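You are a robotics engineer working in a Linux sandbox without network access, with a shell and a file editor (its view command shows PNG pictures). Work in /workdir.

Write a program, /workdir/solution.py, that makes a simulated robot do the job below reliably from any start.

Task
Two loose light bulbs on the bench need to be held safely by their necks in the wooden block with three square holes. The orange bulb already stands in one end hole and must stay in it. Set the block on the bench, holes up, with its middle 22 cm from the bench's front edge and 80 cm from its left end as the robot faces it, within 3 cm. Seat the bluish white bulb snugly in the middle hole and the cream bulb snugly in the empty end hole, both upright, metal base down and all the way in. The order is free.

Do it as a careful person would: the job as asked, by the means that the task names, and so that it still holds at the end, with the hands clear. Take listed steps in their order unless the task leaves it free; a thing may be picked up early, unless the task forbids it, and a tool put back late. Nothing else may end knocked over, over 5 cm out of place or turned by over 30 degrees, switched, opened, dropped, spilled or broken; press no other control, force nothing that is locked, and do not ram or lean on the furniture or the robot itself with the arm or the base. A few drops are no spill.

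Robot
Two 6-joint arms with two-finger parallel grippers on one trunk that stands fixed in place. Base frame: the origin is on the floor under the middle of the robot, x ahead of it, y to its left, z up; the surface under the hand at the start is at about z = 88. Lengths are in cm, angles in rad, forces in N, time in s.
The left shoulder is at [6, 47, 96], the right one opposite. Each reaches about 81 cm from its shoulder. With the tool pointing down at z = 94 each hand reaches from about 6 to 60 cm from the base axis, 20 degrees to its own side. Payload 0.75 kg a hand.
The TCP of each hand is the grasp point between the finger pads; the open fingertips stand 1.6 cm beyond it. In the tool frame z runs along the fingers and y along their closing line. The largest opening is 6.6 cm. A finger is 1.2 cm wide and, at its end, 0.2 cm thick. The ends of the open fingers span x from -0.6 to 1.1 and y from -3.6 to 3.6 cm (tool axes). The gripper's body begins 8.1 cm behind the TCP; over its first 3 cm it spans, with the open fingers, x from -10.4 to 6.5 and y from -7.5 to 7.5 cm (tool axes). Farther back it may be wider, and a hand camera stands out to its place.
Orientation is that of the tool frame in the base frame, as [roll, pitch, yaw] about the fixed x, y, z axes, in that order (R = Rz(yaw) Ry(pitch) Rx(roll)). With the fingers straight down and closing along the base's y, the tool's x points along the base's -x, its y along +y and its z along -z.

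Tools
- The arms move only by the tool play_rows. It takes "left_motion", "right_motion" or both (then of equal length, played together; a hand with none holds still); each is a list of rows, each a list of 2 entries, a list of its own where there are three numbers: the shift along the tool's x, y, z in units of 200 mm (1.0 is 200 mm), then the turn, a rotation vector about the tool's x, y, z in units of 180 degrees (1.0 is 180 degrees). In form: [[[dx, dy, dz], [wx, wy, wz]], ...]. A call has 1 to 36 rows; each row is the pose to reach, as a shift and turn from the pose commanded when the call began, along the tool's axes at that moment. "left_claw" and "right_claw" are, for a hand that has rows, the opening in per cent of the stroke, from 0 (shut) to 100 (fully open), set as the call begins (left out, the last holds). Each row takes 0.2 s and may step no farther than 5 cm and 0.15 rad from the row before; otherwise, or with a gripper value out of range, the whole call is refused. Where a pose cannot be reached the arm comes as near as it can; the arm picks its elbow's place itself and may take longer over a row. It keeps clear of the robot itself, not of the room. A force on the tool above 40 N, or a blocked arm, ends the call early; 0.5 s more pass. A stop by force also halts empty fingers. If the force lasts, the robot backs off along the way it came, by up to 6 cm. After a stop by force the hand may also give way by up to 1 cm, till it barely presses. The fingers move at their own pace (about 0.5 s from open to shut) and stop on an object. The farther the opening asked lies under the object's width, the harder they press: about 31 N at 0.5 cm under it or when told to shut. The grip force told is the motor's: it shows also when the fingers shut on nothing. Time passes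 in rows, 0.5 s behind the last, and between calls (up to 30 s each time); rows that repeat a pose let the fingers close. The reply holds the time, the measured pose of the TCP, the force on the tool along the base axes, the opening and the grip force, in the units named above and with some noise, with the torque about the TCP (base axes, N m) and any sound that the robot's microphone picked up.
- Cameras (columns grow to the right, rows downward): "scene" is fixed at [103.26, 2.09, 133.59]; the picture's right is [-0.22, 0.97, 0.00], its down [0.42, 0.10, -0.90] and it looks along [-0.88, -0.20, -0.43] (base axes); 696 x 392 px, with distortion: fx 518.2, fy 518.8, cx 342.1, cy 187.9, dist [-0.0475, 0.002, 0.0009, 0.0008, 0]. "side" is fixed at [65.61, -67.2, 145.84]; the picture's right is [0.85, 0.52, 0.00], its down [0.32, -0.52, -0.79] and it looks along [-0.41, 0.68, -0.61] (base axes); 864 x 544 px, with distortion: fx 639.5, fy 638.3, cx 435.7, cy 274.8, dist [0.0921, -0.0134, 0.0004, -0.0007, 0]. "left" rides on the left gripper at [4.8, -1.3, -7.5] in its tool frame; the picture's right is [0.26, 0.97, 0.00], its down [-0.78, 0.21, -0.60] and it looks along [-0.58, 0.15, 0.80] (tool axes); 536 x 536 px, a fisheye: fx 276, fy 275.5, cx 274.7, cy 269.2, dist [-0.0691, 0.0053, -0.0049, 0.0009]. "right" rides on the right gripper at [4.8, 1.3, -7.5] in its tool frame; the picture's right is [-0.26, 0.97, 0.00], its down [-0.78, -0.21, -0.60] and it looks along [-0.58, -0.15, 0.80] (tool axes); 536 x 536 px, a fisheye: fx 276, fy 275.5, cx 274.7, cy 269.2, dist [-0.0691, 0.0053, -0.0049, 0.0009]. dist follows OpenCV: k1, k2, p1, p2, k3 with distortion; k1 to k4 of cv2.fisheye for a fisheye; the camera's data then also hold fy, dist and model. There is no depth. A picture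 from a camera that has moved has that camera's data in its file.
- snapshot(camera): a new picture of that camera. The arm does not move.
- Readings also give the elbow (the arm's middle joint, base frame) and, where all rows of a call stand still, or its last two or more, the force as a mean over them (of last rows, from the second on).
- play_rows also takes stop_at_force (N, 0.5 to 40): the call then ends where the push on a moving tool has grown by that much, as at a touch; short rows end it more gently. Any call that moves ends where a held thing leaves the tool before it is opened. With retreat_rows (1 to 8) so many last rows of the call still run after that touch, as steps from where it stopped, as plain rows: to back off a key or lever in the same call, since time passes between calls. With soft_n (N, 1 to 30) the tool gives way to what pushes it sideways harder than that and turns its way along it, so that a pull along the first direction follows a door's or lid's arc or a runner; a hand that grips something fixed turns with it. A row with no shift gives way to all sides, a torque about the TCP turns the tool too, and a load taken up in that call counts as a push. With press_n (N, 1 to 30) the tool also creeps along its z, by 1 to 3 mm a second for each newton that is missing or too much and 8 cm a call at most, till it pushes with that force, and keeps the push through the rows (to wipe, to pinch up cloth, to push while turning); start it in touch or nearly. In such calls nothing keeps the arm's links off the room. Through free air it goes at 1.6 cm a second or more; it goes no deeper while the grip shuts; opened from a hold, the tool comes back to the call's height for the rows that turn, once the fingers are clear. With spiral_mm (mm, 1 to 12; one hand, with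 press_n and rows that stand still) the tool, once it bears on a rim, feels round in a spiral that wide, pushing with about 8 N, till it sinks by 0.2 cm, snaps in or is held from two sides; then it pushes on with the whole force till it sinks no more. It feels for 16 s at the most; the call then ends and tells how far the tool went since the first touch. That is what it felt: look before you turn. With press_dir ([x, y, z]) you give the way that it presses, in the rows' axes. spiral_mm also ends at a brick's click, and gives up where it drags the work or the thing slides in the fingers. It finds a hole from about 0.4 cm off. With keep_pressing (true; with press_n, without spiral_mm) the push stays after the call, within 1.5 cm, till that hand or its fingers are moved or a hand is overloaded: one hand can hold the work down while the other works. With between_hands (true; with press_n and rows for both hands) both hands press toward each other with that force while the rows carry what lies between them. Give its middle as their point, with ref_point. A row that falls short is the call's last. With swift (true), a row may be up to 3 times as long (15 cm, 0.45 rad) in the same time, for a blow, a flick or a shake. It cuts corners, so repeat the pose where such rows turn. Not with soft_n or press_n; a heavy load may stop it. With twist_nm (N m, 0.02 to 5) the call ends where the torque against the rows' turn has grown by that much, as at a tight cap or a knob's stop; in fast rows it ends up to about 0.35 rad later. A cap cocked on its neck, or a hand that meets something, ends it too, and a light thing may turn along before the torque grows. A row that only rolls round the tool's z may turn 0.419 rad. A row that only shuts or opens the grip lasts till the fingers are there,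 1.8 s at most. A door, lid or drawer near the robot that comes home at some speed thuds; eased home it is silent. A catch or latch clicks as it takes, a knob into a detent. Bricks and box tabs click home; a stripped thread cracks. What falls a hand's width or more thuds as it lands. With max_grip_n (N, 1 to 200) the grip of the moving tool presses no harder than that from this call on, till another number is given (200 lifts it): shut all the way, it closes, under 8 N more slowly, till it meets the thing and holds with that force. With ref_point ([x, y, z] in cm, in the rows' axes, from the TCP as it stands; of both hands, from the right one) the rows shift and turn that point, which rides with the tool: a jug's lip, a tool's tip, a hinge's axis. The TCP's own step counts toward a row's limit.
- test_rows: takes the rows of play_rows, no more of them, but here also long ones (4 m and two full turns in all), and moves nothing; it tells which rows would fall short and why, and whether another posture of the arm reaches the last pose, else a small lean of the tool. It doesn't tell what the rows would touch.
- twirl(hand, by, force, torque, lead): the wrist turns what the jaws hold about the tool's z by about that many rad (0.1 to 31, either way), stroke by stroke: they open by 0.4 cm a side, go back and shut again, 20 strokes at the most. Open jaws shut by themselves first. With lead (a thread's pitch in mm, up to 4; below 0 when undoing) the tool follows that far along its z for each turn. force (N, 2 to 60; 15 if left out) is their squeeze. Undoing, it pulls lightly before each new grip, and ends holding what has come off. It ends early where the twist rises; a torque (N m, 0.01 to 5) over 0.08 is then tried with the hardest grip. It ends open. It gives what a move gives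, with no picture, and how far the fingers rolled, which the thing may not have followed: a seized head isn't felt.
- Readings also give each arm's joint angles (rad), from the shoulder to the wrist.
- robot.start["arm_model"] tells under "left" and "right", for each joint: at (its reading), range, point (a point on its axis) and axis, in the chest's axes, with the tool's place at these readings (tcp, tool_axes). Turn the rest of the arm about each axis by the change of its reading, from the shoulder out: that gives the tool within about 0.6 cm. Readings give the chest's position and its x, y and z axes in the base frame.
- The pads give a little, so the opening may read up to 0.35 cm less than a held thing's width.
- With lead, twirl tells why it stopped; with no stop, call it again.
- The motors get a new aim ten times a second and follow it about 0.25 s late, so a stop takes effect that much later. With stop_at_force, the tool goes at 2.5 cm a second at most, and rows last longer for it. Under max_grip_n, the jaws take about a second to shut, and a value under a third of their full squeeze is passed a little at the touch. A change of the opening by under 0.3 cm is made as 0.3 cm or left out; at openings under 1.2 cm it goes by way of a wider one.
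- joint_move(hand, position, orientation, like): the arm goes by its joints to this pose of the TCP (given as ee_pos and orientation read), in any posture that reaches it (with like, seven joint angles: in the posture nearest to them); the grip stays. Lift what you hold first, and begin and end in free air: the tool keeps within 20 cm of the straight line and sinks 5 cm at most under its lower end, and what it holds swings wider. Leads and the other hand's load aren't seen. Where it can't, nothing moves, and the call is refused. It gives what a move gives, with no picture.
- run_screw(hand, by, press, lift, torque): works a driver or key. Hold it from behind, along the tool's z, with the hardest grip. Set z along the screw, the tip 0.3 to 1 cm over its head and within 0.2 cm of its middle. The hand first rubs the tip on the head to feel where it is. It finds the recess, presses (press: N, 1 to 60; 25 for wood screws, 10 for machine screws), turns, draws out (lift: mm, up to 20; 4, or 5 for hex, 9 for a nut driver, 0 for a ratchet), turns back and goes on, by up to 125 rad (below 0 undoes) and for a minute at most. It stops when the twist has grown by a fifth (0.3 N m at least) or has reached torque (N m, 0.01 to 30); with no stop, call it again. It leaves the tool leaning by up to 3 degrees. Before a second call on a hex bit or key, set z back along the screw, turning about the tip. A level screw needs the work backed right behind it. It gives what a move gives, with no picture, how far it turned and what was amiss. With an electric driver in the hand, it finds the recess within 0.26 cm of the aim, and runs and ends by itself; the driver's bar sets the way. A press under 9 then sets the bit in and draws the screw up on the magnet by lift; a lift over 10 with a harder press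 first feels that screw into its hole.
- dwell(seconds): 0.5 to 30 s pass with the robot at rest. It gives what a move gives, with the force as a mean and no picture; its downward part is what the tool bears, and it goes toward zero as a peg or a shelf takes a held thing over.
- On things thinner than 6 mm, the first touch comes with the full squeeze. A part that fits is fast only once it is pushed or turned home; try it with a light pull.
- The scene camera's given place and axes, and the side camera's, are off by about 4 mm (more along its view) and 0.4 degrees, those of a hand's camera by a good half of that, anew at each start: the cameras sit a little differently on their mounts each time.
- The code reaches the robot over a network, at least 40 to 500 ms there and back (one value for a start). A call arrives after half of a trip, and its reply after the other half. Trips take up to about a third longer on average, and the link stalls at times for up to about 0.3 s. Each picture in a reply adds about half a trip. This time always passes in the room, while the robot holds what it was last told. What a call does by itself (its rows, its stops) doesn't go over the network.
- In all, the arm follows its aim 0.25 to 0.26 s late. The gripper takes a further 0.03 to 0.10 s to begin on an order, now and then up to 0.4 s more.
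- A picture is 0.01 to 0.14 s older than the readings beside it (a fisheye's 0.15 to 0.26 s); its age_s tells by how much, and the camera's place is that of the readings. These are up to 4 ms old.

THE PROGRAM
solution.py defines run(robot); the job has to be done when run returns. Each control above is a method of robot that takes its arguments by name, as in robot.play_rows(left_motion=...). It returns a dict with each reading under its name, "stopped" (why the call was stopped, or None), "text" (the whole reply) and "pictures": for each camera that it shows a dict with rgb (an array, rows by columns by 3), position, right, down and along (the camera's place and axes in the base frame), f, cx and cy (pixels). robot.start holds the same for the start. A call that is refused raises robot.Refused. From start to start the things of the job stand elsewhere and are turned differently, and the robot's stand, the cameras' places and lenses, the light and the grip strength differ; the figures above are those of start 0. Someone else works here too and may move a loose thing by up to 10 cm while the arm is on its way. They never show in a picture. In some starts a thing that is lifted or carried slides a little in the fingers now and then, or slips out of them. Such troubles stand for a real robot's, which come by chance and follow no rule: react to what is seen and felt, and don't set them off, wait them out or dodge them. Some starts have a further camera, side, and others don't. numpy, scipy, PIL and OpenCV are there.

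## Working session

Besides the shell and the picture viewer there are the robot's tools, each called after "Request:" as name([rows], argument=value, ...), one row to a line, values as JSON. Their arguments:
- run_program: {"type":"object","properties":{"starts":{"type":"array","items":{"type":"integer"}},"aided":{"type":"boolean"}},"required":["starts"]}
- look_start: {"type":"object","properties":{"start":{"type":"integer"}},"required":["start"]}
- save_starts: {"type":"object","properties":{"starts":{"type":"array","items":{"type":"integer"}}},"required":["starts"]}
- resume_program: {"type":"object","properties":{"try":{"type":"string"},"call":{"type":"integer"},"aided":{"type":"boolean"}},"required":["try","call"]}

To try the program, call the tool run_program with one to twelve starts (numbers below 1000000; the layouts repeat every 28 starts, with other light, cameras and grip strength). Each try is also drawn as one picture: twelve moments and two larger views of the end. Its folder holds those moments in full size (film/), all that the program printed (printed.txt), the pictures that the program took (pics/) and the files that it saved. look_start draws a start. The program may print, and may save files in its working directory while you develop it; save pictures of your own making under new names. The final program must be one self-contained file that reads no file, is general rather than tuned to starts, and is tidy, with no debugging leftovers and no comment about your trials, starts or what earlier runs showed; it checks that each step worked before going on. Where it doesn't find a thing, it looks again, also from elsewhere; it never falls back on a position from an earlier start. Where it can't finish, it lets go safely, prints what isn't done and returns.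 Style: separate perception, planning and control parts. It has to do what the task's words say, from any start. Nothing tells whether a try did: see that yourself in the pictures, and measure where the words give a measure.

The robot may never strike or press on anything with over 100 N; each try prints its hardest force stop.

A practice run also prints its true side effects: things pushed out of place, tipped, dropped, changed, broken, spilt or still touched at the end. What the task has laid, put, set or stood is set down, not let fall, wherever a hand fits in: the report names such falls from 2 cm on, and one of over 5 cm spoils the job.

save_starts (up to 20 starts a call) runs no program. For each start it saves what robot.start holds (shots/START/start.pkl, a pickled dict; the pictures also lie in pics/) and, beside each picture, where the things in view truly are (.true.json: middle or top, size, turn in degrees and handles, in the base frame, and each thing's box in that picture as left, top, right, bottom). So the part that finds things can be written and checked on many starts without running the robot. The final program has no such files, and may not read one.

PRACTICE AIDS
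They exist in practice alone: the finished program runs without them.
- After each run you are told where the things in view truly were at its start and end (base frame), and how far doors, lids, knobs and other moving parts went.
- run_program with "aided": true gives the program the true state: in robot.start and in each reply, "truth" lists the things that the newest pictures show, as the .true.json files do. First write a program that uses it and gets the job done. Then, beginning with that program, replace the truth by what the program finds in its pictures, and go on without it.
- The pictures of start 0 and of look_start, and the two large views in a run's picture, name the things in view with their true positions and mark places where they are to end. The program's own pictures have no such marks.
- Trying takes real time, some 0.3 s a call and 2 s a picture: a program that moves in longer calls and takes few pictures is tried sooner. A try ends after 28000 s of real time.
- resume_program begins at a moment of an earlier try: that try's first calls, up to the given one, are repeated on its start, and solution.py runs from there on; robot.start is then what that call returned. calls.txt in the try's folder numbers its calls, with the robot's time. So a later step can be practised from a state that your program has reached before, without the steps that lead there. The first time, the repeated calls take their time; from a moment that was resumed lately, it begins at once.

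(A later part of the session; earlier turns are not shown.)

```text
truly, at the end (base frame, cm): bulb holding block middle [52.2, 0.0, 89.4], turned 90.0 degrees; repair bench top top [68.0, -10.0, 88.0], turned -90.0 degrees; daylight bulb middle [52.3, 0.0, 93.8], turned -145.0 degrees; middle bulb block hole top [52.2, 0.0, 88.5], turned 90.0 degrees; warm white bulb middle [52.3, -8.0, 93.8], turned 71.0 degrees; right bulb block hole top [52.2, -8.0, 88.5], turned 90.0 degrees; penlight cell middle [45.0, 56.0, 88.6], turned 170.0 degrees; remote battery bay spring contact middle [46.6, 63.0, 90.8], slid to -0.0 (shut 0.0, open 0.8); guest room remote middle [49.0, 63.0, 89.2], turned -90.0 degrees; voltage test pen switch middle [59.0, 26.2, 89.9], turned to -20.0 degrees (shut -20.0, open 20.0); guest room smoke alarm test key middle [63.5, 50.0, 91.1], slid to -0.0 (shut 0.0, open 0.3); guest room remote power key middle [55.8, 63.0, 89.9], slid to -0.0 (shut 0.0, open 0.3); voltage test pen middle [59.0, 21.3, 88.8], turned -90.0 degrees; smoke alarm battery bay spring contact middle [68.2, 47.5, 92.1], slid to -0.0 (shut 0.0, open 0.6); sponge middle [41.0, 74.5, 89.6]; cable lug middle [60.5, -21.4, 88.6], turned 99.0 degrees
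truly, parts that move: remote battery bay spring contact slides from 0 (shut) to 8 (open) mm: -0 at the start, -0 to -0 on the way, -0 at the end; guest room remote power key slides from 0 (shut) to 3 (open) mm: -0 at the start, -0 to -0 on the way, -0 at the end; guest room smoke alarm test key slides from 0 (shut) to 3 (open) mm: -0 at the start, -0 to -0 on the way, -0 at the end; hand tool drawer slides from 0 (shut) to 360 (open) mm: 0 at the start, 0 to 0 on the way, 0 at the end; smoke alarm battery bay spring contact slides from 0 (shut) to 6 (open) mm: -0 at the start, -0 to -0 on the way, -0 at the end; voltage test pen switch turns from -20 (shut) to 20 (open) degrees: -20 at the start, -20 to -20 on the way, -20 at the end; battery drawer slides from 0 (shut) to 360 (open) mm: 0 at the start, 0 to 0 on the way, 0 at the end; fuse tester switch turns from -20 (shut) to 20 (open) degrees: -20 at the start, -20 to -20 on the way, -20 at the end
Done: the bulbs are seated and the block is at its place.

start 72: the program ran to its end; ended at 262 s after 147 calls; force stops 0; side effects: none; picture: runs/023_start72/film.png
truly, at the start (base frame, cm): bulb holding block middle [52.4, -11.6, 89.4], turned 90.0 degrees; repair bench top top [68.0, -5.0, 88.0], turned -90.0 degrees; daylight bulb middle [39.1, 7.3, 93.3], turned 58.0 degrees; middle bulb block hole top [52.4, -11.6, 88.5], turned 90.0 degrees; warm white bulb middle [35.9, -13.2, 93.3], turned -107.0 degrees; right bulb block hole top [52.4, -19.6, 88.5], turned 90.0 degrees; amber bulb middle [52.4, -3.6, 93.8], turned 90.0 degrees; cable lug middle [60.7, -16.4, 88.6], turned 99.0 degrees; cable lug middle [65.2, -15.2, 88.6], turned 92.0 degrees; cartridge fuse middle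 [59.7, 10.0, 89.0], turned 78.0 degrees; cartridge fuse middle [60.7, 0.0, 89.0], turned 98.0 degrees; battery drawer middle [46.9, -5.0, 75.7], slid to 0.0 (shut 0.0, open 36.0); cable lug middle [69.7, -14.0, 88.6], turned 85.0 degrees; sleeved wire splice middle [67.5, -37.0, 88.3], turned 85.0 degrees; voltage test pen middle [59.2, 26.3, 88.8], turned -90.0 degrees; fuse tester switch middle [68.2, -0.5, 91.5], turned to -20.0 degrees (shut -20.0, open 20.0)
truly, at the end (base frame, cm): bulb holding block middle [52.1, 5.9, 89.4], turned 76.0 degrees; repair bench top top [68.0, -5.0, 88.0], turned -90.0 degrees; daylight bulb middle [52.2, 6.0, 93.8], turned 39.0 degrees; middle bulb block hole top [52.1, 5.9, 88.5], turned 76.0 degrees; warm white bulb middle [50.3, -1.8, 93.8], turned -171.0 degrees; right bulb block hole top [50.2, -1.9, 88.5], turned 76.0 degrees; penlight cell middle [45.0, 61.0, 88.6], turned 170.0 degrees; voltage test pen switch middle [59.2, 31.2, 89.9], turned to -20.0 degrees (shut -20.0, open 20.0); remote battery bay spring contact middle [46.6, 68.0, 90.8], slid to -0.0 (shut 0.0, open 0.8); voltage test pen middle [59.2, 26.3, 88.8], turned -90.0 degrees; guest room remote middle [49.0, 68.0, 89.2], turned -90.0 degrees; left hinge screw head middle [34.0, -75.5, 93.5], turned to 0.0 degrees (shut 0.0, open 360.0); guest room smoke alarm test key middle [63.5, 55.0, 91.1], slid to -0.0 (shut 0.0, open 0.3); amber bulb middle [54.0, 13.7, 93.8], turned 76.0 degrees; left hinge screw middle [34.0, -75.5, 92.2], slid to 0.0 (shut 0.0, open 1.6); hand tool drawer middle [46.9, 51.0, 75.7], slid to 0.0 (shut 0.0, open 36.0)
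truly, parts that move: battery drawer slides from 0 (shut) to 360 (open) mm: 0 at the start, 0 to 0 on the way, 0 at the end; fuse tester switch turns from -20 (shut) to 20 (open) degrees: -20 at the start, -20 to -20 on the way, -20 at the end; left hinge screw head turns from 0 (shut) to 360 (open) degrees: 0 at the start, 0 to 0 on the way, 0 at the end; left hinge screw slides from 0 (shut) to 16 (open) mm: 0 at the start, 0 to 0 on the way, 0 at the end; voltage test pen switch turns from -20 (shut) to 20 (open) degrees: -20 at the start, -20 to -20 on the way, -20 at the end; middle hinge screw head turns from 0 (shut) to 360 (open) degrees: 0 at the start, 0 to 0 on the way, 0 at the end; terminal drawer slides from 0 (shut) to 360 (open) mm: 0 at the start, 0 to 0 on the way, 0 at the end; middle hinge screw slides from 0 (shut) to 16 (open) mm: 0 at the start, 0 to 0 on the way, 0 at the end
Planning anew: elsewhere than planned for: cream.
Done: the bulbs are seated and the block is at its place.

start 73: the program ran to its end; ended at 309 s after 186 calls; force stops 0; side effects: none; picture: runs/023_start73/film.png
truly, at the start (base frame, cm): bulb holding block middle [52.9, -10.2, 89.4], turned 90.0 degrees; repair bench top top [63.0, -5.0, 88.0], turned -90.0 degrees; daylight bulb middle [28.0, 11.2, 93.3], turned -140.0 degrees; middle bulb block hole top [52.9, -10.2, 88.5], turned 90.0 degrees; warm white bulb middle [29.5, -17.8, 93.3], turned -171.0 degrees; right bulb block hole top [52.9, -18.2, 88.5], turned 90.0 degrees; amber bulb middle [52.9, -2.2, 93.8], turned 90.0 degrees; battery drawer middle [41.9, -5.0, 75.7], slid to 0.0 (shut 0.0, open 36.0); cable lug middle [65.1, -16.4, 88.6], turned 99.0 degrees; cartridge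 fuse middle [64.1, 10.0, 89.0], turned 78.0 degrees; sleeved wire splice middle [62.5, -37.0, 88.3], turned 85.0 degrees; cartridge fuse middle [65.1, 0.0, 89.0], turned 98.0 degrees; cable lug middle [69.6, -15.2, 88.6], turned 92.0 degrees; voltage test pen middle [63.6, 26.3, 88.8], turned -90.0 degrees
truly, at the end (base frame, cm): bulb holding block middle [47.1, 5.2, 89.4], turned 91.0 degrees; repair bench top top [63.0, -5.0, 88.0], turned -90.0 degrees; daylight bulb middle [47.1, 5.2, 93.8], turned -110.0 degrees; middle bulb block hole top [47.1, 5.2, 88.5], turned 91.0 degrees; warm white bulb middle [47.1, -2.8, 93.8], turned 165.0 degrees; right bulb block hole top [47.2, -2.8, 88.5], turned 91.0 degrees; penlight cell middle [40.0, 61.0, 88.6], turned 170.0 degrees; remote battery bay spring contact middle [41.6, 68.0, 90.8], slid to -0.0 (shut 0.0, open 0.8); guest room smoke alarm test key middle [58.5, 55.0, 91.1], slid to -0.0 (shut 0.0, open 0.3); guest room remote middle [44.0, 68.0, 89.2], turned -90.0 degrees; amber bulb middle [47.0, 13.2, 93.8], turned 91.0 degrees; smoke alarm battery bay spring contact middle [63.2, 52.5, 92.1], slid to -0.0 (shut 0.0, open 0.6); guest room remote power key middle [50.8, 68.0, 89.9], slid to -0.0 (shut 0.0, open 0.3); guest room smoke alarm middle [62.0, 55.0, 89.9], turned -90.0 degrees; voltage test pen switch middle [63.6, 31.2, 89.9], turned to -20.0 degrees (shut -20.0, open 20.0); sleeved wire splice middle [62.5, -37.0, 88.3], turned 85.0 degrees
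truly, parts that move: battery drawer slides from 0 (shut) to 360 (open) mm: 0 at the start, 0 to 0 on the way, 0 at the end; left hinge screw slides from 0 (shut) to 16 (open) mm: 0 at the start, 0 to 0 on the way, 0 at the end; terminal drawer slides from 0 (shut) to 360 (open) mm: 0 at the start, 0 to 0 on the way, 0 at the end; remote battery bay spring contact slides from 0 (shut) to 8 (open) mm: -0 at the start, -0 to -0 on the way, -0 at the end; hand tool drawer slides from 0 (shut) to 360 (open) mm: 0 at the start, 0 to 0 on the way, 0 at the end; guest room smoke alarm test key slides from 0 (shut) to 3 (open) mm: -0 at the start, -0 to -0 on the way, -0 at the end; remote tester switch turns from -20 (shut) to 20 (open) degrees: -20 at the start, -20 to -20 on the way, -20 at the end; guest room remote power key slides from 0 (shut) to 3 (open) mm: -0 at the start, -0 to -0 on the way, -0 at the end
Done: the bulbs are seated and the block is at its place.

start 74: the program ran to its end; ended at 225 s after 133 calls; force stops 0; side effects: none; picture: runs/023_start74/film.png
truly, at the start (base frame, cm): bulb holding block middle [50.1, -13.5, 89.4], turned 90.0 degrees; repair bench top top [68.0, -10.0, 88.0], turned -90.0 degrees; daylight bulb middle [37.5, 8.3, 93.3], turned 23.0 degrees; middle bulb block hole top [50.1, -13.5, 88.5], turned 90.0 degrees; warm white bulb middle [40.8, -27.3, 93.3], turned -154.0 degrees; right bulb block hole top [50.1, -21.5, 88.5], turned 90.0 degrees; amber bulb middle [50.1, -5.5, 93.8], turned 90.0 degrees; battery drawer middle [46.9, -10.0, 75.7], slid to 0.0 (shut 0.0, open 36.0); cartridge fuse middle [64.0, 7.8, 89.0], turned 78.0 degrees; cartridge fuse middle [65.0, -2.2, 89.0], turned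 98.0 degrees; cable lug middle [65.0, -18.6, 88.6], turned 99.0 degrees; voltage test pen middle [63.5, 24.1, 88.8], turned -90.0 degrees
truly, at the end (base frame, cm): bulb holding block middle [52.3, -0.1, 89.4], turned 90.0 degrees; repair bench top top [68.0, -10.0, 88.0], turned -90.0 degrees; daylight bulb middle [52.2, 0.1, 93.8], turned 36.0 degrees; middle bulb block hole top [52.3, -0.1, 88.5], turned 90.0 degrees; warm white bulb middle [52.1, -8.2, 93.8], turned -105.0 degrees; right bulb block hole top [52.3, -8.1, 88.5], turned 90.0 degrees; penlight cell middle [45.0, 56.0, 88.6], turned 170.0 degrees; remote battery bay spring contact middle [46.6, 63.0, 90.8], slid to -0.0 (shut 0.0, open 0.8); guest room remote middle [49.0, 63.0, 89.2], turned -90.0 degrees; guest room remote power key middle [55.8, 63.0, 89.9], slid to -0.0 (shut 0.0, open 0.3); hand tool drawer middle [46.9, 46.0, 75.7], slid to 0.0 (shut 0.0, open 36.0); sponge middle [41.0, 74.5, 89.6]; voltage test pen switch middle [63.5, 29.0, 89.9], turned to -20.0 degrees (shut -20.0, open 20.0); remote tester switch middle [52.2, 72.5, 91.9], turned to -20.0 degrees (shut -20.0, open 20.0); sleeved wire splice middle [67.5, -42.0, 88.3], turned 85.0 degrees; voltage test pen middle [63.5, 24.1, 88.8], turned -90.0 degrees
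truly, parts that move: battery drawer slides from 0 (shut) to 360 (open) mm: 0 at the start, 0 to 0 on the way, 0 at the end; left hinge screw head turns from 0 (shut) to 360 (open) degrees: 0 at the start, 0 to 0 on the way, 0 at the end; left hinge screw slides from 0 (shut) to 16 (open) mm: 0 at the start, 0 to 0 on the way, 0 at the end; voltage test pen switch turns from -20 (shut) to 20 (open) degrees: -20 at the start, -20 to -20 on the way, -20 at the end; hand tool drawer slides from 0 (shut) to 360 (open) mm: 0 at the start, 0 to 0 on the way, 0 at the end; remote battery bay spring contact slides from 0 (shut) to 8 (open) mm: -0 at the start, -0 to -0 on the way, -0 at the end; remote tester switch turns from -20 (shut) to 20 (open) degrees: -20 at the start, -20 to -20 on the way, -20 at the end; guest room remote power key slides from 0 (shut) to 3 (open) mm: -0 at the start, -0 to -0 on the way, -0 at the end
Done: the bulbs are seated and the block is at its place.

start 75: the program ran to its end; ended at 207 s after 135 calls; force stops 0; side effects: none; picture: runs/023_start75/film.png
truly, at the start (base frame, cm): bulb holding block middle [45.9, -19.0, 89.4], turned 90.0 degrees; repair bench top top [68.0, -10.0, 88.0], turned -90.0 degrees; daylight bulb middle [41.5, 1.7, 93.3], turned 69.0 degrees; middle bulb block hole top [45.9, -19.0, 88.5], turned 90.0 degrees; warm white bulb middle [33.5, -27.8, 93.3], turned 72.0 degrees; right bulb block hole top [45.9, -27.0, 88.5], turned 90.0 degrees; amber bulb middle [45.9, -11.0, 93.8], turned 90.0 degrees; cable lug middle [61.1, -21.4, 88.6], turned 99.0 degrees; cartridge fuse middle [60.1, 5.0, 89.0], turned 78.0 degrees; cable lug middle [65.6, -20.2, 88.6], turned 92.0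 degrees; cartridge fuse middle [61.1, -5.0, 89.0], turned 98.0 degrees; sleeved wire splice middle [67.5, -42.0, 88.3], turned 85.0 degrees; battery drawer middle [46.9, -10.0, 75.7], slid to 0.0 (shut 0.0, open 36.0); voltage test pen middle [59.6, 21.3, 88.8], turned -90.0 degrees; voltage test pen switch middle [59.6, 26.2, 89.9], turned to -20.0 degrees (shut -20.0, open 20.0); cable lug middle [70.1, -19.0, 88.6], turned 85.0 degrees
truly, at the end (base frame, cm): bulb holding block middle [52.1, 0.3, 89.4], turned 90.0 degrees; repair bench top top [68.0, -10.0, 88.0], turned -90.0 degrees; daylight bulb middle [52.3, 0.4, 93.8], turned 105.0 degrees; middle bulb block hole top [52.1, 0.3, 88.5], turned 90.0 degrees; warm white bulb middle [52.2, -7.6, 93.8], turned 115.0 degrees; right bulb block hole top [52.1, -7.7, 88.5], turned 90.0 degrees; penlight cell middle [45.0, 56.0, 88.6], turned 170.0 degrees; remote battery bay spring contact middle [46.6, 63.0, 90.8], slid to -0.0 (shut 0.0, open 0.8); guest room remote middle [49.0, 63.0, 89.2], turned -90.0 degrees; guest room smoke alarm test key middle [63.5, 50.0, 91.1], slid to -0.0 (shut 0.0, open 0.3); guest room remote power key middle [55.8, 63.0, 89.9], slid to -0.0 (shut 0.0, open 0.3); voltage test pen switch middle [59.6, 26.2, 89.9], turned to -20.0 degrees (shut -20.0, open 20.0); hand tool drawer middle [46.9, 46.0, 75.7], slid to 0.0 (shut 0.0, open 36.0); sponge middle [41.0, 74.5, 89.6]; voltage test pen middle [59.6, 21.3, 88.8], turned -90.0 degrees; smoke alarm battery bay spring contact middle [68.2, 47.5, 92.1], slid to -0.0 (shut 0.0, open 0.6)
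truly, parts that move: battery drawer slides from 0 (shut) to 360 (open) mm: 0 at the start, 0 to 0 on the way, 0 at the end; voltage test pen switch turns from -20 (shut) to 20 (open) degrees: -20 at the start, -20 to -20 on the way, -20 at the end; left hinge screw head turns from 0 (shut) to 360 (open) degrees: 0 at the start, 0 to 0 on the way, 0 at the end; left hinge screw slides from 0 (shut) to 16 (open) mm: 0 at the start, 0 to 0 on the way, 0 at the end; fuse tester switch turns from -20 (shut) to 20 (open) degrees: -20 at the start, -20 to -20 on the way, -20 at the end; fuse tester clips spring contact slides from 0 (shut) to 7 (open) mm: -0 at the start, -0 to -0 on the way, -0 at the end; hand tool drawer slides from 0 (shut) to 360 (open) mm: 0 at the start, 0 to 0 on the way, 0 at the end; guest room remote power key slides from 0 (shut) to 3 (open) mm: -0 at the start, -0 to -0 on the way, -0 at the end
Done: the bulbs are seated and the block is at its place.

start 76: the program ran to its end; ended at 241 s after 137 calls; force stops 0; side effects: none; picture: runs/023_start76/film.png
truly, at the start (base frame, cm): bulb holding block middle [49.1, -2.1, 89.4], turned 90.0 degrees; repair bench top top [68.0, 0.0, 88.0], turned -90.0 degrees; daylight bulb middle [45.5, 15.2, 93.3], turned 70.0 degrees; middle bulb block hole top [49.1, -2.1, 88.5], turned 90.0 degrees; warm white bulb middle [42.4, -18.8, 93.3], turned 78.0 degrees; right bulb block hole top [49.1, -10.1, 88.5], turned 90.0 degrees; amber bulb middle [49.1, 5.9, 93.8], turned 90.0 degrees; cartridge fuse middle [64.0, 18.3, 89.0], turned 78.0 degrees; battery drawer middle [46.9, 0.0, 75.7], slid to 0.0 (shut 0.0, open 36.0); cartridge fuse middle [65.0, 8.3, 89.0],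 turned 98.0 degrees; cable lug middle [65.0, -8.1, 88.6], turned 99.0 degrees; voltage test pen middle [63.5, 34.6, 88.8], turned -90.0 degrees; voltage test pen switch middle [63.5, 39.5, 89.9], turned to -20.0 degrees (shut -20.0, open 20.0); sleeved wire splice middle [67.5, -32.0, 88.3], turned 85.0 degrees; cable lug middle [69.5, -6.9, 88.6], turned 92.0 degrees; fuse tester switch middle [72.5, 7.8, 91.5], turned to -20.0 degrees (shut -20.0, open 20.0)
truly, at the end (base frame, cm): bulb holding block middle [51.8, 11.0, 89.4], turned 75.0 degrees; repair bench top top [68.0, 0.0, 88.0], turned -90.0 degrees; daylight bulb middle [51.9, 11.0, 93.8], turned 64.0 degrees; middle bulb block hole top [51.8, 11.0, 88.5], turned 75.0 degrees; warm white bulb middle [49.8, 3.3, 93.8], turned 87.0 degrees; right bulb block hole top [49.8, 3.3, 88.5], turned 75.0 degrees; left hinge screw head middle [34.0, -70.5, 93.5], turned to 0.0 degrees (shut 0.0, open 360.0); left hinge screw middle [34.0, -70.5, 92.2], slid to 0.0 (shut 0.0, open 1.6); amber bulb middle [53.8, 18.8, 93.8], turned 75.0 degrees; voltage test pen switch middle [63.5, 39.5, 89.9], turned to -20.0 degrees (shut -20.0, open 20.0); voltage test pen middle [63.5, 34.6, 88.8], turned -90.0 degrees; middle hinge screw head middle [34.0, -76.0, 93.5], turned to 0.0 degrees (shut 0.0, open 360.0); dead battery tub middle [59.7, -61.5, 91.8], turned 90.0 degrees; middle hinge screw middle [34.0, -76.0, 92.2], slid to 0.0 (shut 0.0, open 1.6); terminal drawer middle [46.9, -56.0, 75.7], slid to 0.0 (shut 0.0, open 36.0); sleeved wire splice middle [67.5, -32.0, 88.3], turned 85.0 degrees
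truly, parts that move: battery drawer slides from 0 (shut) to 360 (open) mm: 0 at the start, 0 to 0 on the way, 0 at the end; voltage test pen switch turns from -20 (shut) to 20 (open) degrees: -20 at the start, -20 to -20 on the way, -20 at the end; fuse tester switch turns from -20 (shut) to 20 (open) degrees: -20 at the start, -20 to -20 on the way, -20 at the end; left hinge screw head turns from 0 (shut) to 360 (open) degrees: 0 at the start, 0 to 0 on the way, 0 at the end; left hinge screw slides from 0 (shut) to 16 (open) mm: 0 at the start, 0 to 0 on the way, 0 at the end; middle hinge screw head turns from 0 (shut) to 360 (open) degrees: 0 at the start, 0 to 0 on the way, 0 at the end; middle hinge screw slides from 0 (shut) to 16 (open) mm: 0 at the start, 0 to 0 on the way, 0 at the end; terminal drawer slides from 0 (shut) to 360 (open) mm: 0 at the start, 0 to 0 on the way, 0 at the end
Planning anew: the bulb has slid in the fingers.
Done: the bulbs are seated and the block is at its place.

start 77: the program ran to its end; ended at 321 s after 151 calls; force stops 0; side effects: none; picture: runs/023_start77/film.png
truly, at the start (base frame, cm): bulb holding block middle [56.8, -6.7, 89.4], turned 90.0 degrees; repair bench top top [68.0, 0.0, 88.0], turned -90.0 degrees; daylight bulb middle [35.2, 15.1, 93.3], turned 75.0 degrees; middle bulb block hole top [56.8, -6.7, 88.5], turned 90.0 degrees; warm white bulb middle [35.8, -11.3, 93.3], turned 97.0 degrees; right bulb block hole top [56.8, -14.7, 88.5], turned 90.0 degrees; left hinge screw head middle [34.0, -70.5, 93.5], turned to 0.0 degrees (shut 0.0, open 360.0); middle hinge screw head middle [34.0, -76.0, 93.5], turned to 0.0 degrees (shut 0.0, open 360.0); right hinge screw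 head middle [34.0, -81.5, 91.9], turned to 0.0 degrees (shut 0.0, open 360.0); nine volt battery middle [50.0, -81.0, 88.8], turned 130.0 degrees; nine volt battery middle [57.0, -74.0, 88.8], turned 75.0 degrees; amber bulb middle [56.8, 1.3, 93.8], turned 90.0 degrees; nine volt battery middle [58.0, -82.0, 88.8], turned 100.0 degrees; dead battery tub middle [59.7, -61.5, 91.8], turned 90.0 degrees; battery drawer middle [46.9, 0.0, 75.7], slid to 0.0 (shut 0.0, open 36.0); terminal drawer middle [46.9, -56.0, 75.7], slid to 0.0 (shut 0.0, open 36.0)
truly, at the end (base frame, cm): bulb holding block middle [52.3, 8.7, 89.4], turned 74.0 degrees; repair bench top top [68.0, 0.0, 88.0], turned -90.0 degrees; daylight bulb middle [52.4, 8.7, 93.8], turned 153.0 degrees; middle bulb block hole top [52.3, 8.7, 88.5], turned 74.0 degrees; warm white bulb middle [50.3, 1.0, 93.8], turned 76.0 degrees; right bulb block hole top [50.2, 0.9, 88.5], turned 74.0 degrees; left hinge screw head middle [34.0, -70.5, 93.5], turned to 0.0 degrees (shut 0.0, open 360.0); penlight cell middle [45.0, 66.0, 88.6], turned 170.0 degrees; left hinge screw middle [34.0, -70.5, 92.2], slid to 0.0 (shut 0.0, open 1.6); voltage test pen switch middle [63.5, 40.2, 89.9], turned to -20.0 degrees (shut -20.0, open 20.0); amber bulb middle [54.5, 16.4, 93.8], turned 74.0 degrees; voltage test pen middle [63.5, 35.3, 88.8], turned -90.0 degrees; middle hinge screw head middle [34.0, -76.0, 93.5], turned to 0.0 degrees (shut 0.0, open 360.0); dead battery tub middle [59.7, -61.5, 91.8], turned 90.0 degrees; remote battery bay spring contact middle [46.6, 73.0, 90.8], slid to -0.0 (shut 0.0, open 0.8); middle hinge screw middle [34.0, -76.0, 92.2], slid to 0.0 (shut 0.0, open 1.6)
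truly, parts that move: left hinge screw head turns from 0 (shut) to 360 (open) degrees: 0 at the start, 0 to 0 on the way, 0 at the end; middle hinge screw head turns from 0 (shut) to 360 (open) degrees: 0 at the start, 0 to 0 on the way, 0 at the end; right hinge screw head turns from 0 (shut) to 360 (open) degrees: 0 at the start, 0 to 0 on the way, 0 at the end; battery drawer slides from 0 (shut) to 360 (open) mm: 0 at the start, 0 to 0 on the way, 0 at the end; terminal drawer slides from 0 (shut) to 360 (open) mm: 0 at the start, 0 to 0 on the way, 0 at the end; remote battery bay spring contact slides from 0 (shut) to 8 (open) mm: -0 at the start, -0 to -0 on the way, -0 at the end; hand tool drawer slides from 0 (shut) to 360 (open) mm: 0 at the start, 0 to 0 on the way, 0 at the end; voltage test pen switch turns from -20 (shut) to 20 (open) degrees: -20 at the start, -20 to -20 on the way, -20 at the end
Planning anew: not seen where expected: bluish.
Done: the bulbs are seated and the block is at its place.

start 78: the program ran to its end; ended at 468 s after 215 calls; force stops 0; side effects: none; picture: runs/023_start78/film.png
truly, at the start (base frame, cm): bulb holding block middle [53.3, -4.4, 89.4], turned 90.0 degrees; repair bench top top [63.0, -5.0, 88.0], turned -90.0 degrees; daylight bulb middle [31.8, 19.8, 93.3], turned -29.0 degrees; middle bulb block hole top [53.3, -4.4, 88.5], turned 90.0 degrees; warm white bulb middle [46.5, -21.9, 93.3], turned -71.0 degrees; right bulb block hole top [53.3, -12.4, 88.5], turned 90.0 degrees; amber bulb middle [53.3, 3.6, 93.8], turned 90.0 degrees; battery drawer middle [41.9, -5.0, 75.7], slid to 0.0 (shut 0.0, open 36.0); cable lug middle [63.7, -16.4, 88.6], turned 99.0 degrees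; cartridge fuse middle [63.7, 0.0, 89.0], turned 98.0 degrees; sleeved wire splice middle [62.5, -37.0, 88.3], turned 85.0 degrees; cable lug middle [68.2, -15.2, 88.6], turned 92.0 degrees; cartridge fuse middle [62.7, 10.0, 89.0], turned 78.0 degrees
truly, at the end (base frame, cm): bulb holding block middle [47.2, 4.6, 89.4], turned 90.0 degrees; repair bench top top [63.0, -5.0, 88.0], turned -90.0 degrees; daylight bulb middle [47.3, 4.6, 93.8], turned -9.0 degrees; middle bulb block hole top [47.2, 4.6, 88.5], turned 90.0 degrees; warm white bulb middle [47.3, -3.3, 93.8], turned -3.0 degrees; right bulb block hole top [47.2, -3.4, 88.5], turned 90.0 degrees; penlight cell middle [40.0, 61.0, 88.6], turned 170.0 degrees; remote battery bay spring contact middle [41.6, 68.0, 90.8], slid to -0.0 (shut 0.0, open 0.8); guest room smoke alarm test key middle [58.5, 55.0, 91.1], slid to -0.0 (shut 0.0, open 0.3); guest room remote middle [44.0, 68.0, 89.2], turned -90.0 degrees; smoke alarm battery bay spring contact middle [63.2, 52.5, 92.1], slid to -0.0 (shut 0.0, open 0.6); amber bulb middle [47.2, 12.6, 93.8], turned 90.0 degrees; sleeved wire splice middle [62.5, -37.0, 88.3], turned 85.0 degrees; guest room remote power key middle [50.8, 68.0, 89.9], slid to -0.0 (shut 0.0, open 0.3); voltage test pen switch middle [62.2, 31.2, 89.9], turned to -20.0 degrees (shut -20.0, open 20.0); left hinge screw head middle [29.0, -75.5, 93.5], turned to 0.0 degrees (shut 0.0, open 360.0)
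truly, parts that move: battery drawer slides from 0 (shut) to 360 (open) mm: 0 at the start, 0 to 0 on the way, 0 at the end; left hinge screw head turns from 0 (shut) to 360 (open) degrees: 0 at the start, 0 to 0 on the way, 0 at the end; left hinge screw slides from 0 (shut) to 16 (open) mm: 0 at the start, 0 to 0 on the way, 0 at the end; terminal drawer slides from 0 (shut) to 360 (open) mm: 0 at the start, 0 to 0 on the way, 0 at the end; middle hinge screw head turns from 0 (shut) to 360 (open) degrees: 0 at the start, 0 to 0 on the way, 0 at the end; voltage test pen switch turns from -20 (shut) to 20 (open) degrees: -20 at the start, -20 to -20 on the way, -20 at the end; middle hinge screw slides from 0 (shut) to 16 (open) mm: 0 at the start, 0 to 0 on the way, 0 at the end; remote battery bay spring contact slides from 0 (shut) to 8 (open) mm: -0 at the start, -0 to -0 on the way, -0 at the end
Planning anew: the bulb has slid in the fingers.
Planning anew: a move was stopped (stopped in row 8 (right hand): the held thing left the tool; the commanded pose is now the measured one).
Done: the bulbs are seated and the block is at its place.

start 79: the program ran to its end; ended at 325 s after 178 calls; force stops 0; side effects: none; picture: runs/023_start79/film.png
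truly, at the start (base frame, cm): bulb holding block middle [49.7, -9.0, 89.4], turned 90.0 degrees; repair bench top top [63.0, -5.0, 88.0], turned -90.0 degrees; daylight bulb middle [45.3, 14.4, 93.3], turned -11.0 degrees; middle bulb block hole top [49.7, -9.0, 88.5], turned 90.0 degrees; warm white bulb middle [35.5, -24.3, 93.3], turned 56.0 degrees; right bulb block hole top [49.7, -17.0, 88.5], turned 90.0 degrees; amber bulb middle [49.7, -1.0, 93.8], turned 90.0 degrees; cable lug middle [60.0, -14.0, 88.6], turned 99.0 degrees; cable lug middle [64.5, -12.8, 88.6], turned 92.0 degrees; cartridge fuse middle [59.0, 12.4, 89.0], turned 78.0 degrees; sleeved wire splice middle [62.5, -37.0, 88.3], turned 85.0 degrees; battery drawer middle [41.9, -5.0, 75.7], slid to 0.0 (shut 0.0, open 36.0); cartridge fuse middle [60.0, 2.4, 89.0], turned 98.0 degrees; cable lug middle [69.0, -11.6, 88.6], turned 85.0 degrees; sleeved wire splice middle [67.0, -38.0, 88.3], turned 94.0 degrees; voltage test pen middle [58.5, 28.7, 88.8], turned -90.0 degrees
truly, at the end (base frame, cm): bulb holding block middle [47.2, 5.0, 89.4], turned 89.0 degrees; repair bench top top [63.0, -5.0, 88.0], turned -90.0 degrees; daylight bulb middle [47.2, 5.1, 93.8], turned 45.0 degrees; middle bulb block hole top [47.2, 5.0, 88.5], turned 89.0 degrees; warm white bulb middle [47.1, -3.0, 93.8], turned 70.0 degrees; right bulb block hole top [47.2, -3.0, 88.5], turned 89.0 degrees; penlight cell middle [40.0, 61.0, 88.6], turned 170.0 degrees; remote battery bay spring contact middle [41.6, 68.0, 90.8], slid to -0.0 (shut 0.0, open 0.8); voltage test pen switch middle [58.5, 33.6, 89.9], turned to -20.0 degrees (shut -20.0, open 20.0); guest room smoke alarm test key middle [58.5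, 55.0, 91.1], slid to -0.0 (shut 0.0, open 0.3); guest room remote middle [44.0, 68.0, 89.2], turned -90.0 degrees; voltage test pen middle [58.5, 28.7, 88.8], turned -90.0 degrees; amber bulb middle [47.3, 13.0, 93.8], turned 89.0 degrees; smoke alarm battery bay spring contact middle [63.2, 52.5, 92.1], slid to -0.0 (shut 0.0, open 0.6); sleeved wire splice middle [62.5, -37.0, 88.3], turned 85.0 degrees; guest room remote power key middle [50.8, 68.0, 89.9], slid to -0.0 (shut 0.0, open 0.3)
truly, parts that move: battery drawer slides from 0 (shut) to 360 (open) mm: 0 at the start, 0 to 0 on the way, 0 at the end; left hinge screw slides from 0 (shut) to 16 (open) mm: 0 at the start, 0 to 0 on the way, 0 at the end; voltage test pen switch turns from -20 (shut) to 20 (open) degrees: -20 at the start, -20 to -20 on the way, -20 at the end; fuse tester switch turns from -20 (shut) to 20 (open) degrees: -20 at the start, -20 to -20 on the way, -20 at the end; terminal drawer slides from 0 (shut) to 360 (open) mm: 0 at the start, 0 to 0 on the way, 0 at the end; remote battery bay spring contact slides from 0 (shut) to 8 (open) mm: -0 at the start, -0 to -0 on the way, -0 at the end; hand tool drawer slides from 0 (shut) to 360 (open) mm: 0 at the start, 0 to 0 on the way, 0 at the end; remote tester switch turns from -20 (shut) to 20 (open) degrees: -20 at the start, -20 to -20 on the way, -20 at the end
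Planning anew: elsewhere than planned for: bluish.
Planning anew: the bulb has slid in the fingers.
Planning anew: the bulb has slid in the fingers.
Done: the bulbs are seated and the block is at its place.
```

```bash
cd /workdir; python3 summ.py '023_*'; grep -l FAULT runs/023*/log.txt; grep -h HEARD runs/023*/log.txt | cut -c1-200 | head; grep -n -B12 -A8 "held thing left" runs/023_start78/log.txt | cut -c1-260 | head -60
```

```text
023_start68 t0 goal[0.1, -0.3] yaw90 z[93.8, 93.8, 93.8] hi[4, 4] LPLPDC
023_start69 t0 goal[0.1, -0.2] yaw90 z[93.8, 93.8, 93.8] hi[5, 4] DLPLPC
023_start70 t0 goal[0.1, -0.2] yaw76 z[93.8, 93.8, 93.8] hi[4, 4] L!LPLPLPDC
      28 T not seen where expected: bluish
023_start71 t0 goal[0.2, 0.0] yaw90 z[93.8, 93.8, 93.8] hi[5, 4] LPLPDC
023_start72 t0 goal[0.1, 0.9] yaw76 z[93.8, 93.8, 93.8] hi[4, 4] LPL!LPDC
      69 T elsewhere than planned for: cream
023_start73 t0 goal[0.1, 0.2] yaw91 z[93.8, 93.8, 93.8] hi[4, 4] LPLPLPDC
023_start74 t0 goal[0.3, -0.1] yaw90 z[93.8, 93.8, 93.8] hi[5, 4] LPLPDC
023_start75 t0 goal[0.1, 0.3] yaw90 z[93.8, 93.8, 93.8] hi[4, 4] LPLPDC
023_start76 t0 goal[-0.2, 1.0] yaw75 z[93.8, 93.8, 93.8] hi[4, 4] LPDLP!PC
      100 T the bulb has slid in the fingers
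023_start77 t0 goal[0.3, -1.3] yaw74 z[93.8, 93.8, 93.8] hi[4, 4] L!LPDLPC
      28 T not seen where expected: bluish
023_start78 t0 goal[0.2, -0.4] yaw90 z[93.8, 93.8, 93.8] hi[4, 5] LP!P!LPLPDLPC
      42 T the bulb has slid in the fingers
      48 T a move was stopped (stopped in row 8 (right hand): the held thing left the tool; the commanded pose is now the
023_start79 t0 goal[0.2, 0.0] yaw89 z[93.8, 93.8, 93.8] hi[4, 4] L!LP!PLPLP!PDC
      24 T elsewhere than planned for: bluish
      46 T the bulb has slid in the fingers
      127 T the bulb has slid in the fingers
33-[ 39    79]   look right 0.2s bl[53.4 -4.4 89.4]y90e[0.1 0.0 0.0]+0 cr[46.6 -21.9 95.2]l1e[0.1 -0.0 0.1]  J[0.2 -0.1 0.3 -1.3 0.7 1.3] flex[0.0 -0.0 0.0] inhand[0.21 0.04 -0.31] ax[-0.72 0.00 -0.70]
34-[ 39    79] PUT_BULB
35-[ 41    84]    moved right [51.2 -19.6 99.3] az38 tilt46 miss[-0.01 -0.00 -0.03] F[-16 -6 -3]
36-[ 42    84]   look right 1.8s bl[53.4 -4.4 89.4]y90e[0.1 0.0 0.0]-0 cr[50.9 -19.5 95.6]l16e[-0.0 -0.1 0.2]L18  J[0.3 -0.1 0.3 -1.3 0.7 1.4] flex[0.0 -0.0 0.1] inhand[1.50 0.15 0.21] ax[-0.48 -0.01 -0.88]
37-[ 42    84] TROUBLE the bulb has slid in the fingers
38-[ 42    84] RECOVER
39-[ 43    84]   look scene 0.9s bl[53.4 -4.3 89.4]y90e[0.1 0.1 0.0]-0 or[53.4 3.7 93.8]e[0.1 0.1 0.0] bl[32.0 19.8 93.3]e[0.2 -0.0 0.0]  inhand[1.50 0.15 0.21] ax[-0.48 -0.01 -0.88]
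40-[ 44    84]   look side 0.9s bl[53.4 -4.4 89.4]y90e[0.1 0.0 0.0]-0 or[53.5 3.6 93.8]e[0.2 0.0 0.0] bl[32.0 19.8 93.3]e[0.2 -0.0 0.0]  inhand[1.50 0.15 0.21] ax[-0.48 -0.01 -0.88]
41-[ 44    84] PLAN 2.6s right cream c3.2 take None to [53.4 -12.4 96.3] | right block c2.5 take [53.4 -13.6 90.8] az90 tilt51 to [47.3 4.7 88.0] | left bluish c4.5 take [32.2 19.7 95.8] az-18 tilt45 to [47.3 4.7 96.3]
42-[ 44    84] PUT_BULB
43-[ 46    96]    moved right [54.7 -16.6 100.5] az36 tilt29 miss[-0.17 0.02 0.49] F[-16 -9 -5]
44-[ 47    96]   look right 0.2s bl[53.4 -4.4 89.4]y90e[0.1 0.0 0.0]-0 cr[53.6 -17.4 97.1]l1e[0.1 -0.0 0.1]L2  J[0.3 -0.1 0.3 -1.2 0.7 1.4] flex[0.1 0.1 0.0] inhand[1.65 0.12 0.03] ax[-0.46 0.00 -0.89]
45:[ 48   100]    STOPPED stopped in row 8 (right hand): the held thing left the tool; the commanded pose is now the measured one
46:[ 48   100] TROUBLE a move was stopped (stopped in row 8 (right hand): the held thing left the tool; the commanded pose is now the measured one)
47-[ 48   100] RECOVER
48-[ 48   100] LET_GO
49-[ 49   103]    jaws right 6.57 F[1 0 0]
50-[ 51   106]   look right 5.2s bl[53.4 -4.4 89.4]y90e[0.1 0.0 0.0]-0 cr[48.5 -10.0 91.9]l115e[0.1 -0.0 0.1]L114  J[0.3 -0.2 0.3 -1.2 0.7 1.4] flex[0.1 0.0 0.0]
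51-[ 52   106]   look scene 1.1s bl[53.4 -4.4 89.4]y90e[0.1 0.0 0.0]-0 or[53.4 3.6 93.8]e[0.1 0.0 0.0] bl[31.9 19.8 93.3]e[0.1 -0.0 0.0] cr[48.5 -10.0 91.9]l114e[0.1 -0.0 0.1]L114 
52-[ 53   106]   look side 1.2s bl[53.4 -4.4 89.4]y90e[0.1 0.0 0.0]-0 or[53.4 3.6 93.8]e[0.1 0.0 0.0] bl[31.9 19.8 93.3]e[0.1 -0.0 0.0] cr[48.6 -10.1 91.8]l113e[0.2 -0.1 0.0]L114 
53-[ 53   106] PLAN 63.2s right cream c4.6 take [46.2 -10.8 90.6] az17 tilt23 to [41.3 -20.0 95.8] | right cream c2.4 take [41.6 -20.0 95.8] az6 tilt45 to [53.4 -12.4 96.3] | right block c2.5 take [53.4 -13.6 90.8] az90 tilt51 to [47.3 4.6 88.0] | left bluish 
54-[ 53   106] LIFT_BULB
```

```bash
cd /workdir && cat > t32.py <<'EOF'
import re,glob,numpy as np
seen=set()
for f in sorted(glob.glob('/workdir/runs/01[3-9]*/log.txt')+glob.glob('/workdir/runs/02*/log.txt')):
    name=f.split('/')[-2]; L=open(f).read().split('\n'); cur=None
    for l in L:
        if 'jaws' in l and re.search(r'jaws \w+ [45]\.',l): cur=[]; t0=int(l[5:10])
        m=re.search(r'inhand\[([^\]]*)\] ax\[([^\]]*)\]',l)
        if m and cur is not None and 'look scene' not in l and 'look side' not in l: cur.append((int(l[5:10]),np.array(m.group(1).split(),float)))
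        end='SLIP' if ('held thing left' in l or 'slipped out' in l) and 'TROUBLE' in l else 'inj' if 'INJECT' in l else 'ok' if 'LET_GO' in l else None
        if end and cur:
            d=[float(np.hypot(*(p-cur[0][1])[[0,2]])) for _,p in cur]
            if max(d)>0.6 or end=='SLIP': print(name,end,'t',int(l[5:10])-t0,'first',cur[0][1][[0,2]],'last',cur[-1][1][[0,2]],' '.join(f'{t-t0}:{x:.1f}' for (t,_),x in zip(cur,d)))
            cur=None
EOF
python3 t32.py | cut -c1-200
```

```text
013_start5 ok t 26 first [ 0.15 -0.27] last [1.22 0.51] 0:0.0 3:0.1 8:1.3 14:1.3 22:1.3 26:1.3
016_start18 SLIP t 13 first [ 0.46 -0.23] last [ 0.48 -0.27] 0:0.0 3:0.0 9:0.0
017_start24 ok t 51 first [ 0.19 -0.29] last [-0.33  0.14] 0:0.0 9:0.6 21:0.5 28:0.5 34:0.6 40:0.5 46:0.6 51:0.7
017_start26 ok t 47 first [ 0.35 -0.36] last [ 0.33 -0.31] 0:0.0 3:0.0 15:0.0 20:0.0 23:0.1 23:0.9 32:0.1 38:0.0 43:0.1 47:0.1
017_start27 ok t 36 first [ 0.23 -0.2 ] last [ 0.62 -0.78] 0:0.0 3:0.0 10:0.0 15:0.3 19:0.3 23:0.5 27:0.5 31:0.7 36:0.7
018_start29 ok t 35 first [ 0.25 -0.27] last [ 0.81 -0.91] 0:0.0 3:0.1 9:0.4 14:0.5 19:0.7 23:0.8 30:0.9 35:0.9
018_start29 ok t 34 first [ 0.2  -0.24] last [ 0.59 -0.69] 0:0.0 4:0.1 9:0.1 14:0.4 20:0.6 23:0.6 29:0.6 34:0.6
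018_start33 SLIP t 15 first [ 0.21 -0.48] last [ 1.52 -0.04] 0:0.0 6:1.4
019_start40 ok t 25 first [ 0.07 -0.4 ] last [ 0.97 -0.53] 0:0.0 3:0.0 9:0.8 13:0.8 15:0.8 20:0.9 23:0.9 25:0.9
020_start56 ok t 36 first [ 0.16 -0.38] last [ 0.88 -0.22] 0:0.0 3:0.7 10:0.7 15:0.8 21:0.8 26:0.8 31:0.8 36:0.7
020_start57 ok t 31 first [ 0.8  -0.17] last [0.83 0.85] 4:0.0 7:0.1 12:1.1 20:1.0 23:1.0 27:1.0 31:1.0
021_start62 SLIP t 19 first [ 0.31 -0.33] last [ 0.3  -0.41] 0:0.0 4:0.1
022_start65 inj t 21 first [ 0.18 -0.32] last [0.86 0.01] 0:0.0 3:0.1 7:0.8 17:0.8
023_start68 ok t 24 first [ 0.38 -0.27] last [ 0.68 -0.73] 0:0.0 3:0.1 8:0.5 13:0.6 16:0.6 20:0.6 24:0.5
023_start78 SLIP t 25 first [ 0.15 -0.29] last [1.65 0.03] 0:0.0 4:0.1 9:1.4 21:1.5
```

```bash
cd /workdir && ls && wc -l parts/*.py && cat build.sh && diff -rq parts parts_v5
```

```text
build.sh
calib0.py
common.py
ctl.py
ctl2.py
ctl3.py
ctl4.py
dbg1.py
dev.py
explib.py
fake.py
gap.py
geo1.py
geo2.py
geo3.py
hand_err.py
hand_err2.py
inject_slip.py
mkreplay.py
mont.py
parts
parts_v1
parts_v2
parts_v3
parts_v4
parts_v5
pics
reg.py
replay.py
runs
shots
show.py
solution.py
start0
summ.py
survey.py
t1.py
t10.py
t11.py
t12.py
t13.py
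t14.py
t15.py
t16.py
t17.py
t18.py
t19.py
t2.py
t20.py
t21.py
t22.py
t23.py
t24.py
t25.py
t26.py
t27.py
t28.py
t29.py
t3.py
t30.py
t31.py
t32.py
t4.py
t5.py
t6.py
t7.py
t8.py
t9.py
tile.py
tmp
   357 parts/a_geometry.py
   394 parts/b_vision.py
   207 parts/c_detect.py
   326 parts/d_world.py
   389 parts/e_plan.py
    97 parts/f_control.py
   379 parts/g_job.py
   102 parts/zz_debug.py
  2251 total
#!/bin/sh
cd /workdir
if [ "$1" = final ]; then cat parts/[a-z]_*.py > solution.py; else cat parts/[a-z]_*.py parts/zz_debug.py > solution.py; fi
python3 -c "import ast;ast.parse(open('/workdir/solution.py').read())" && wc -l solution.py
```

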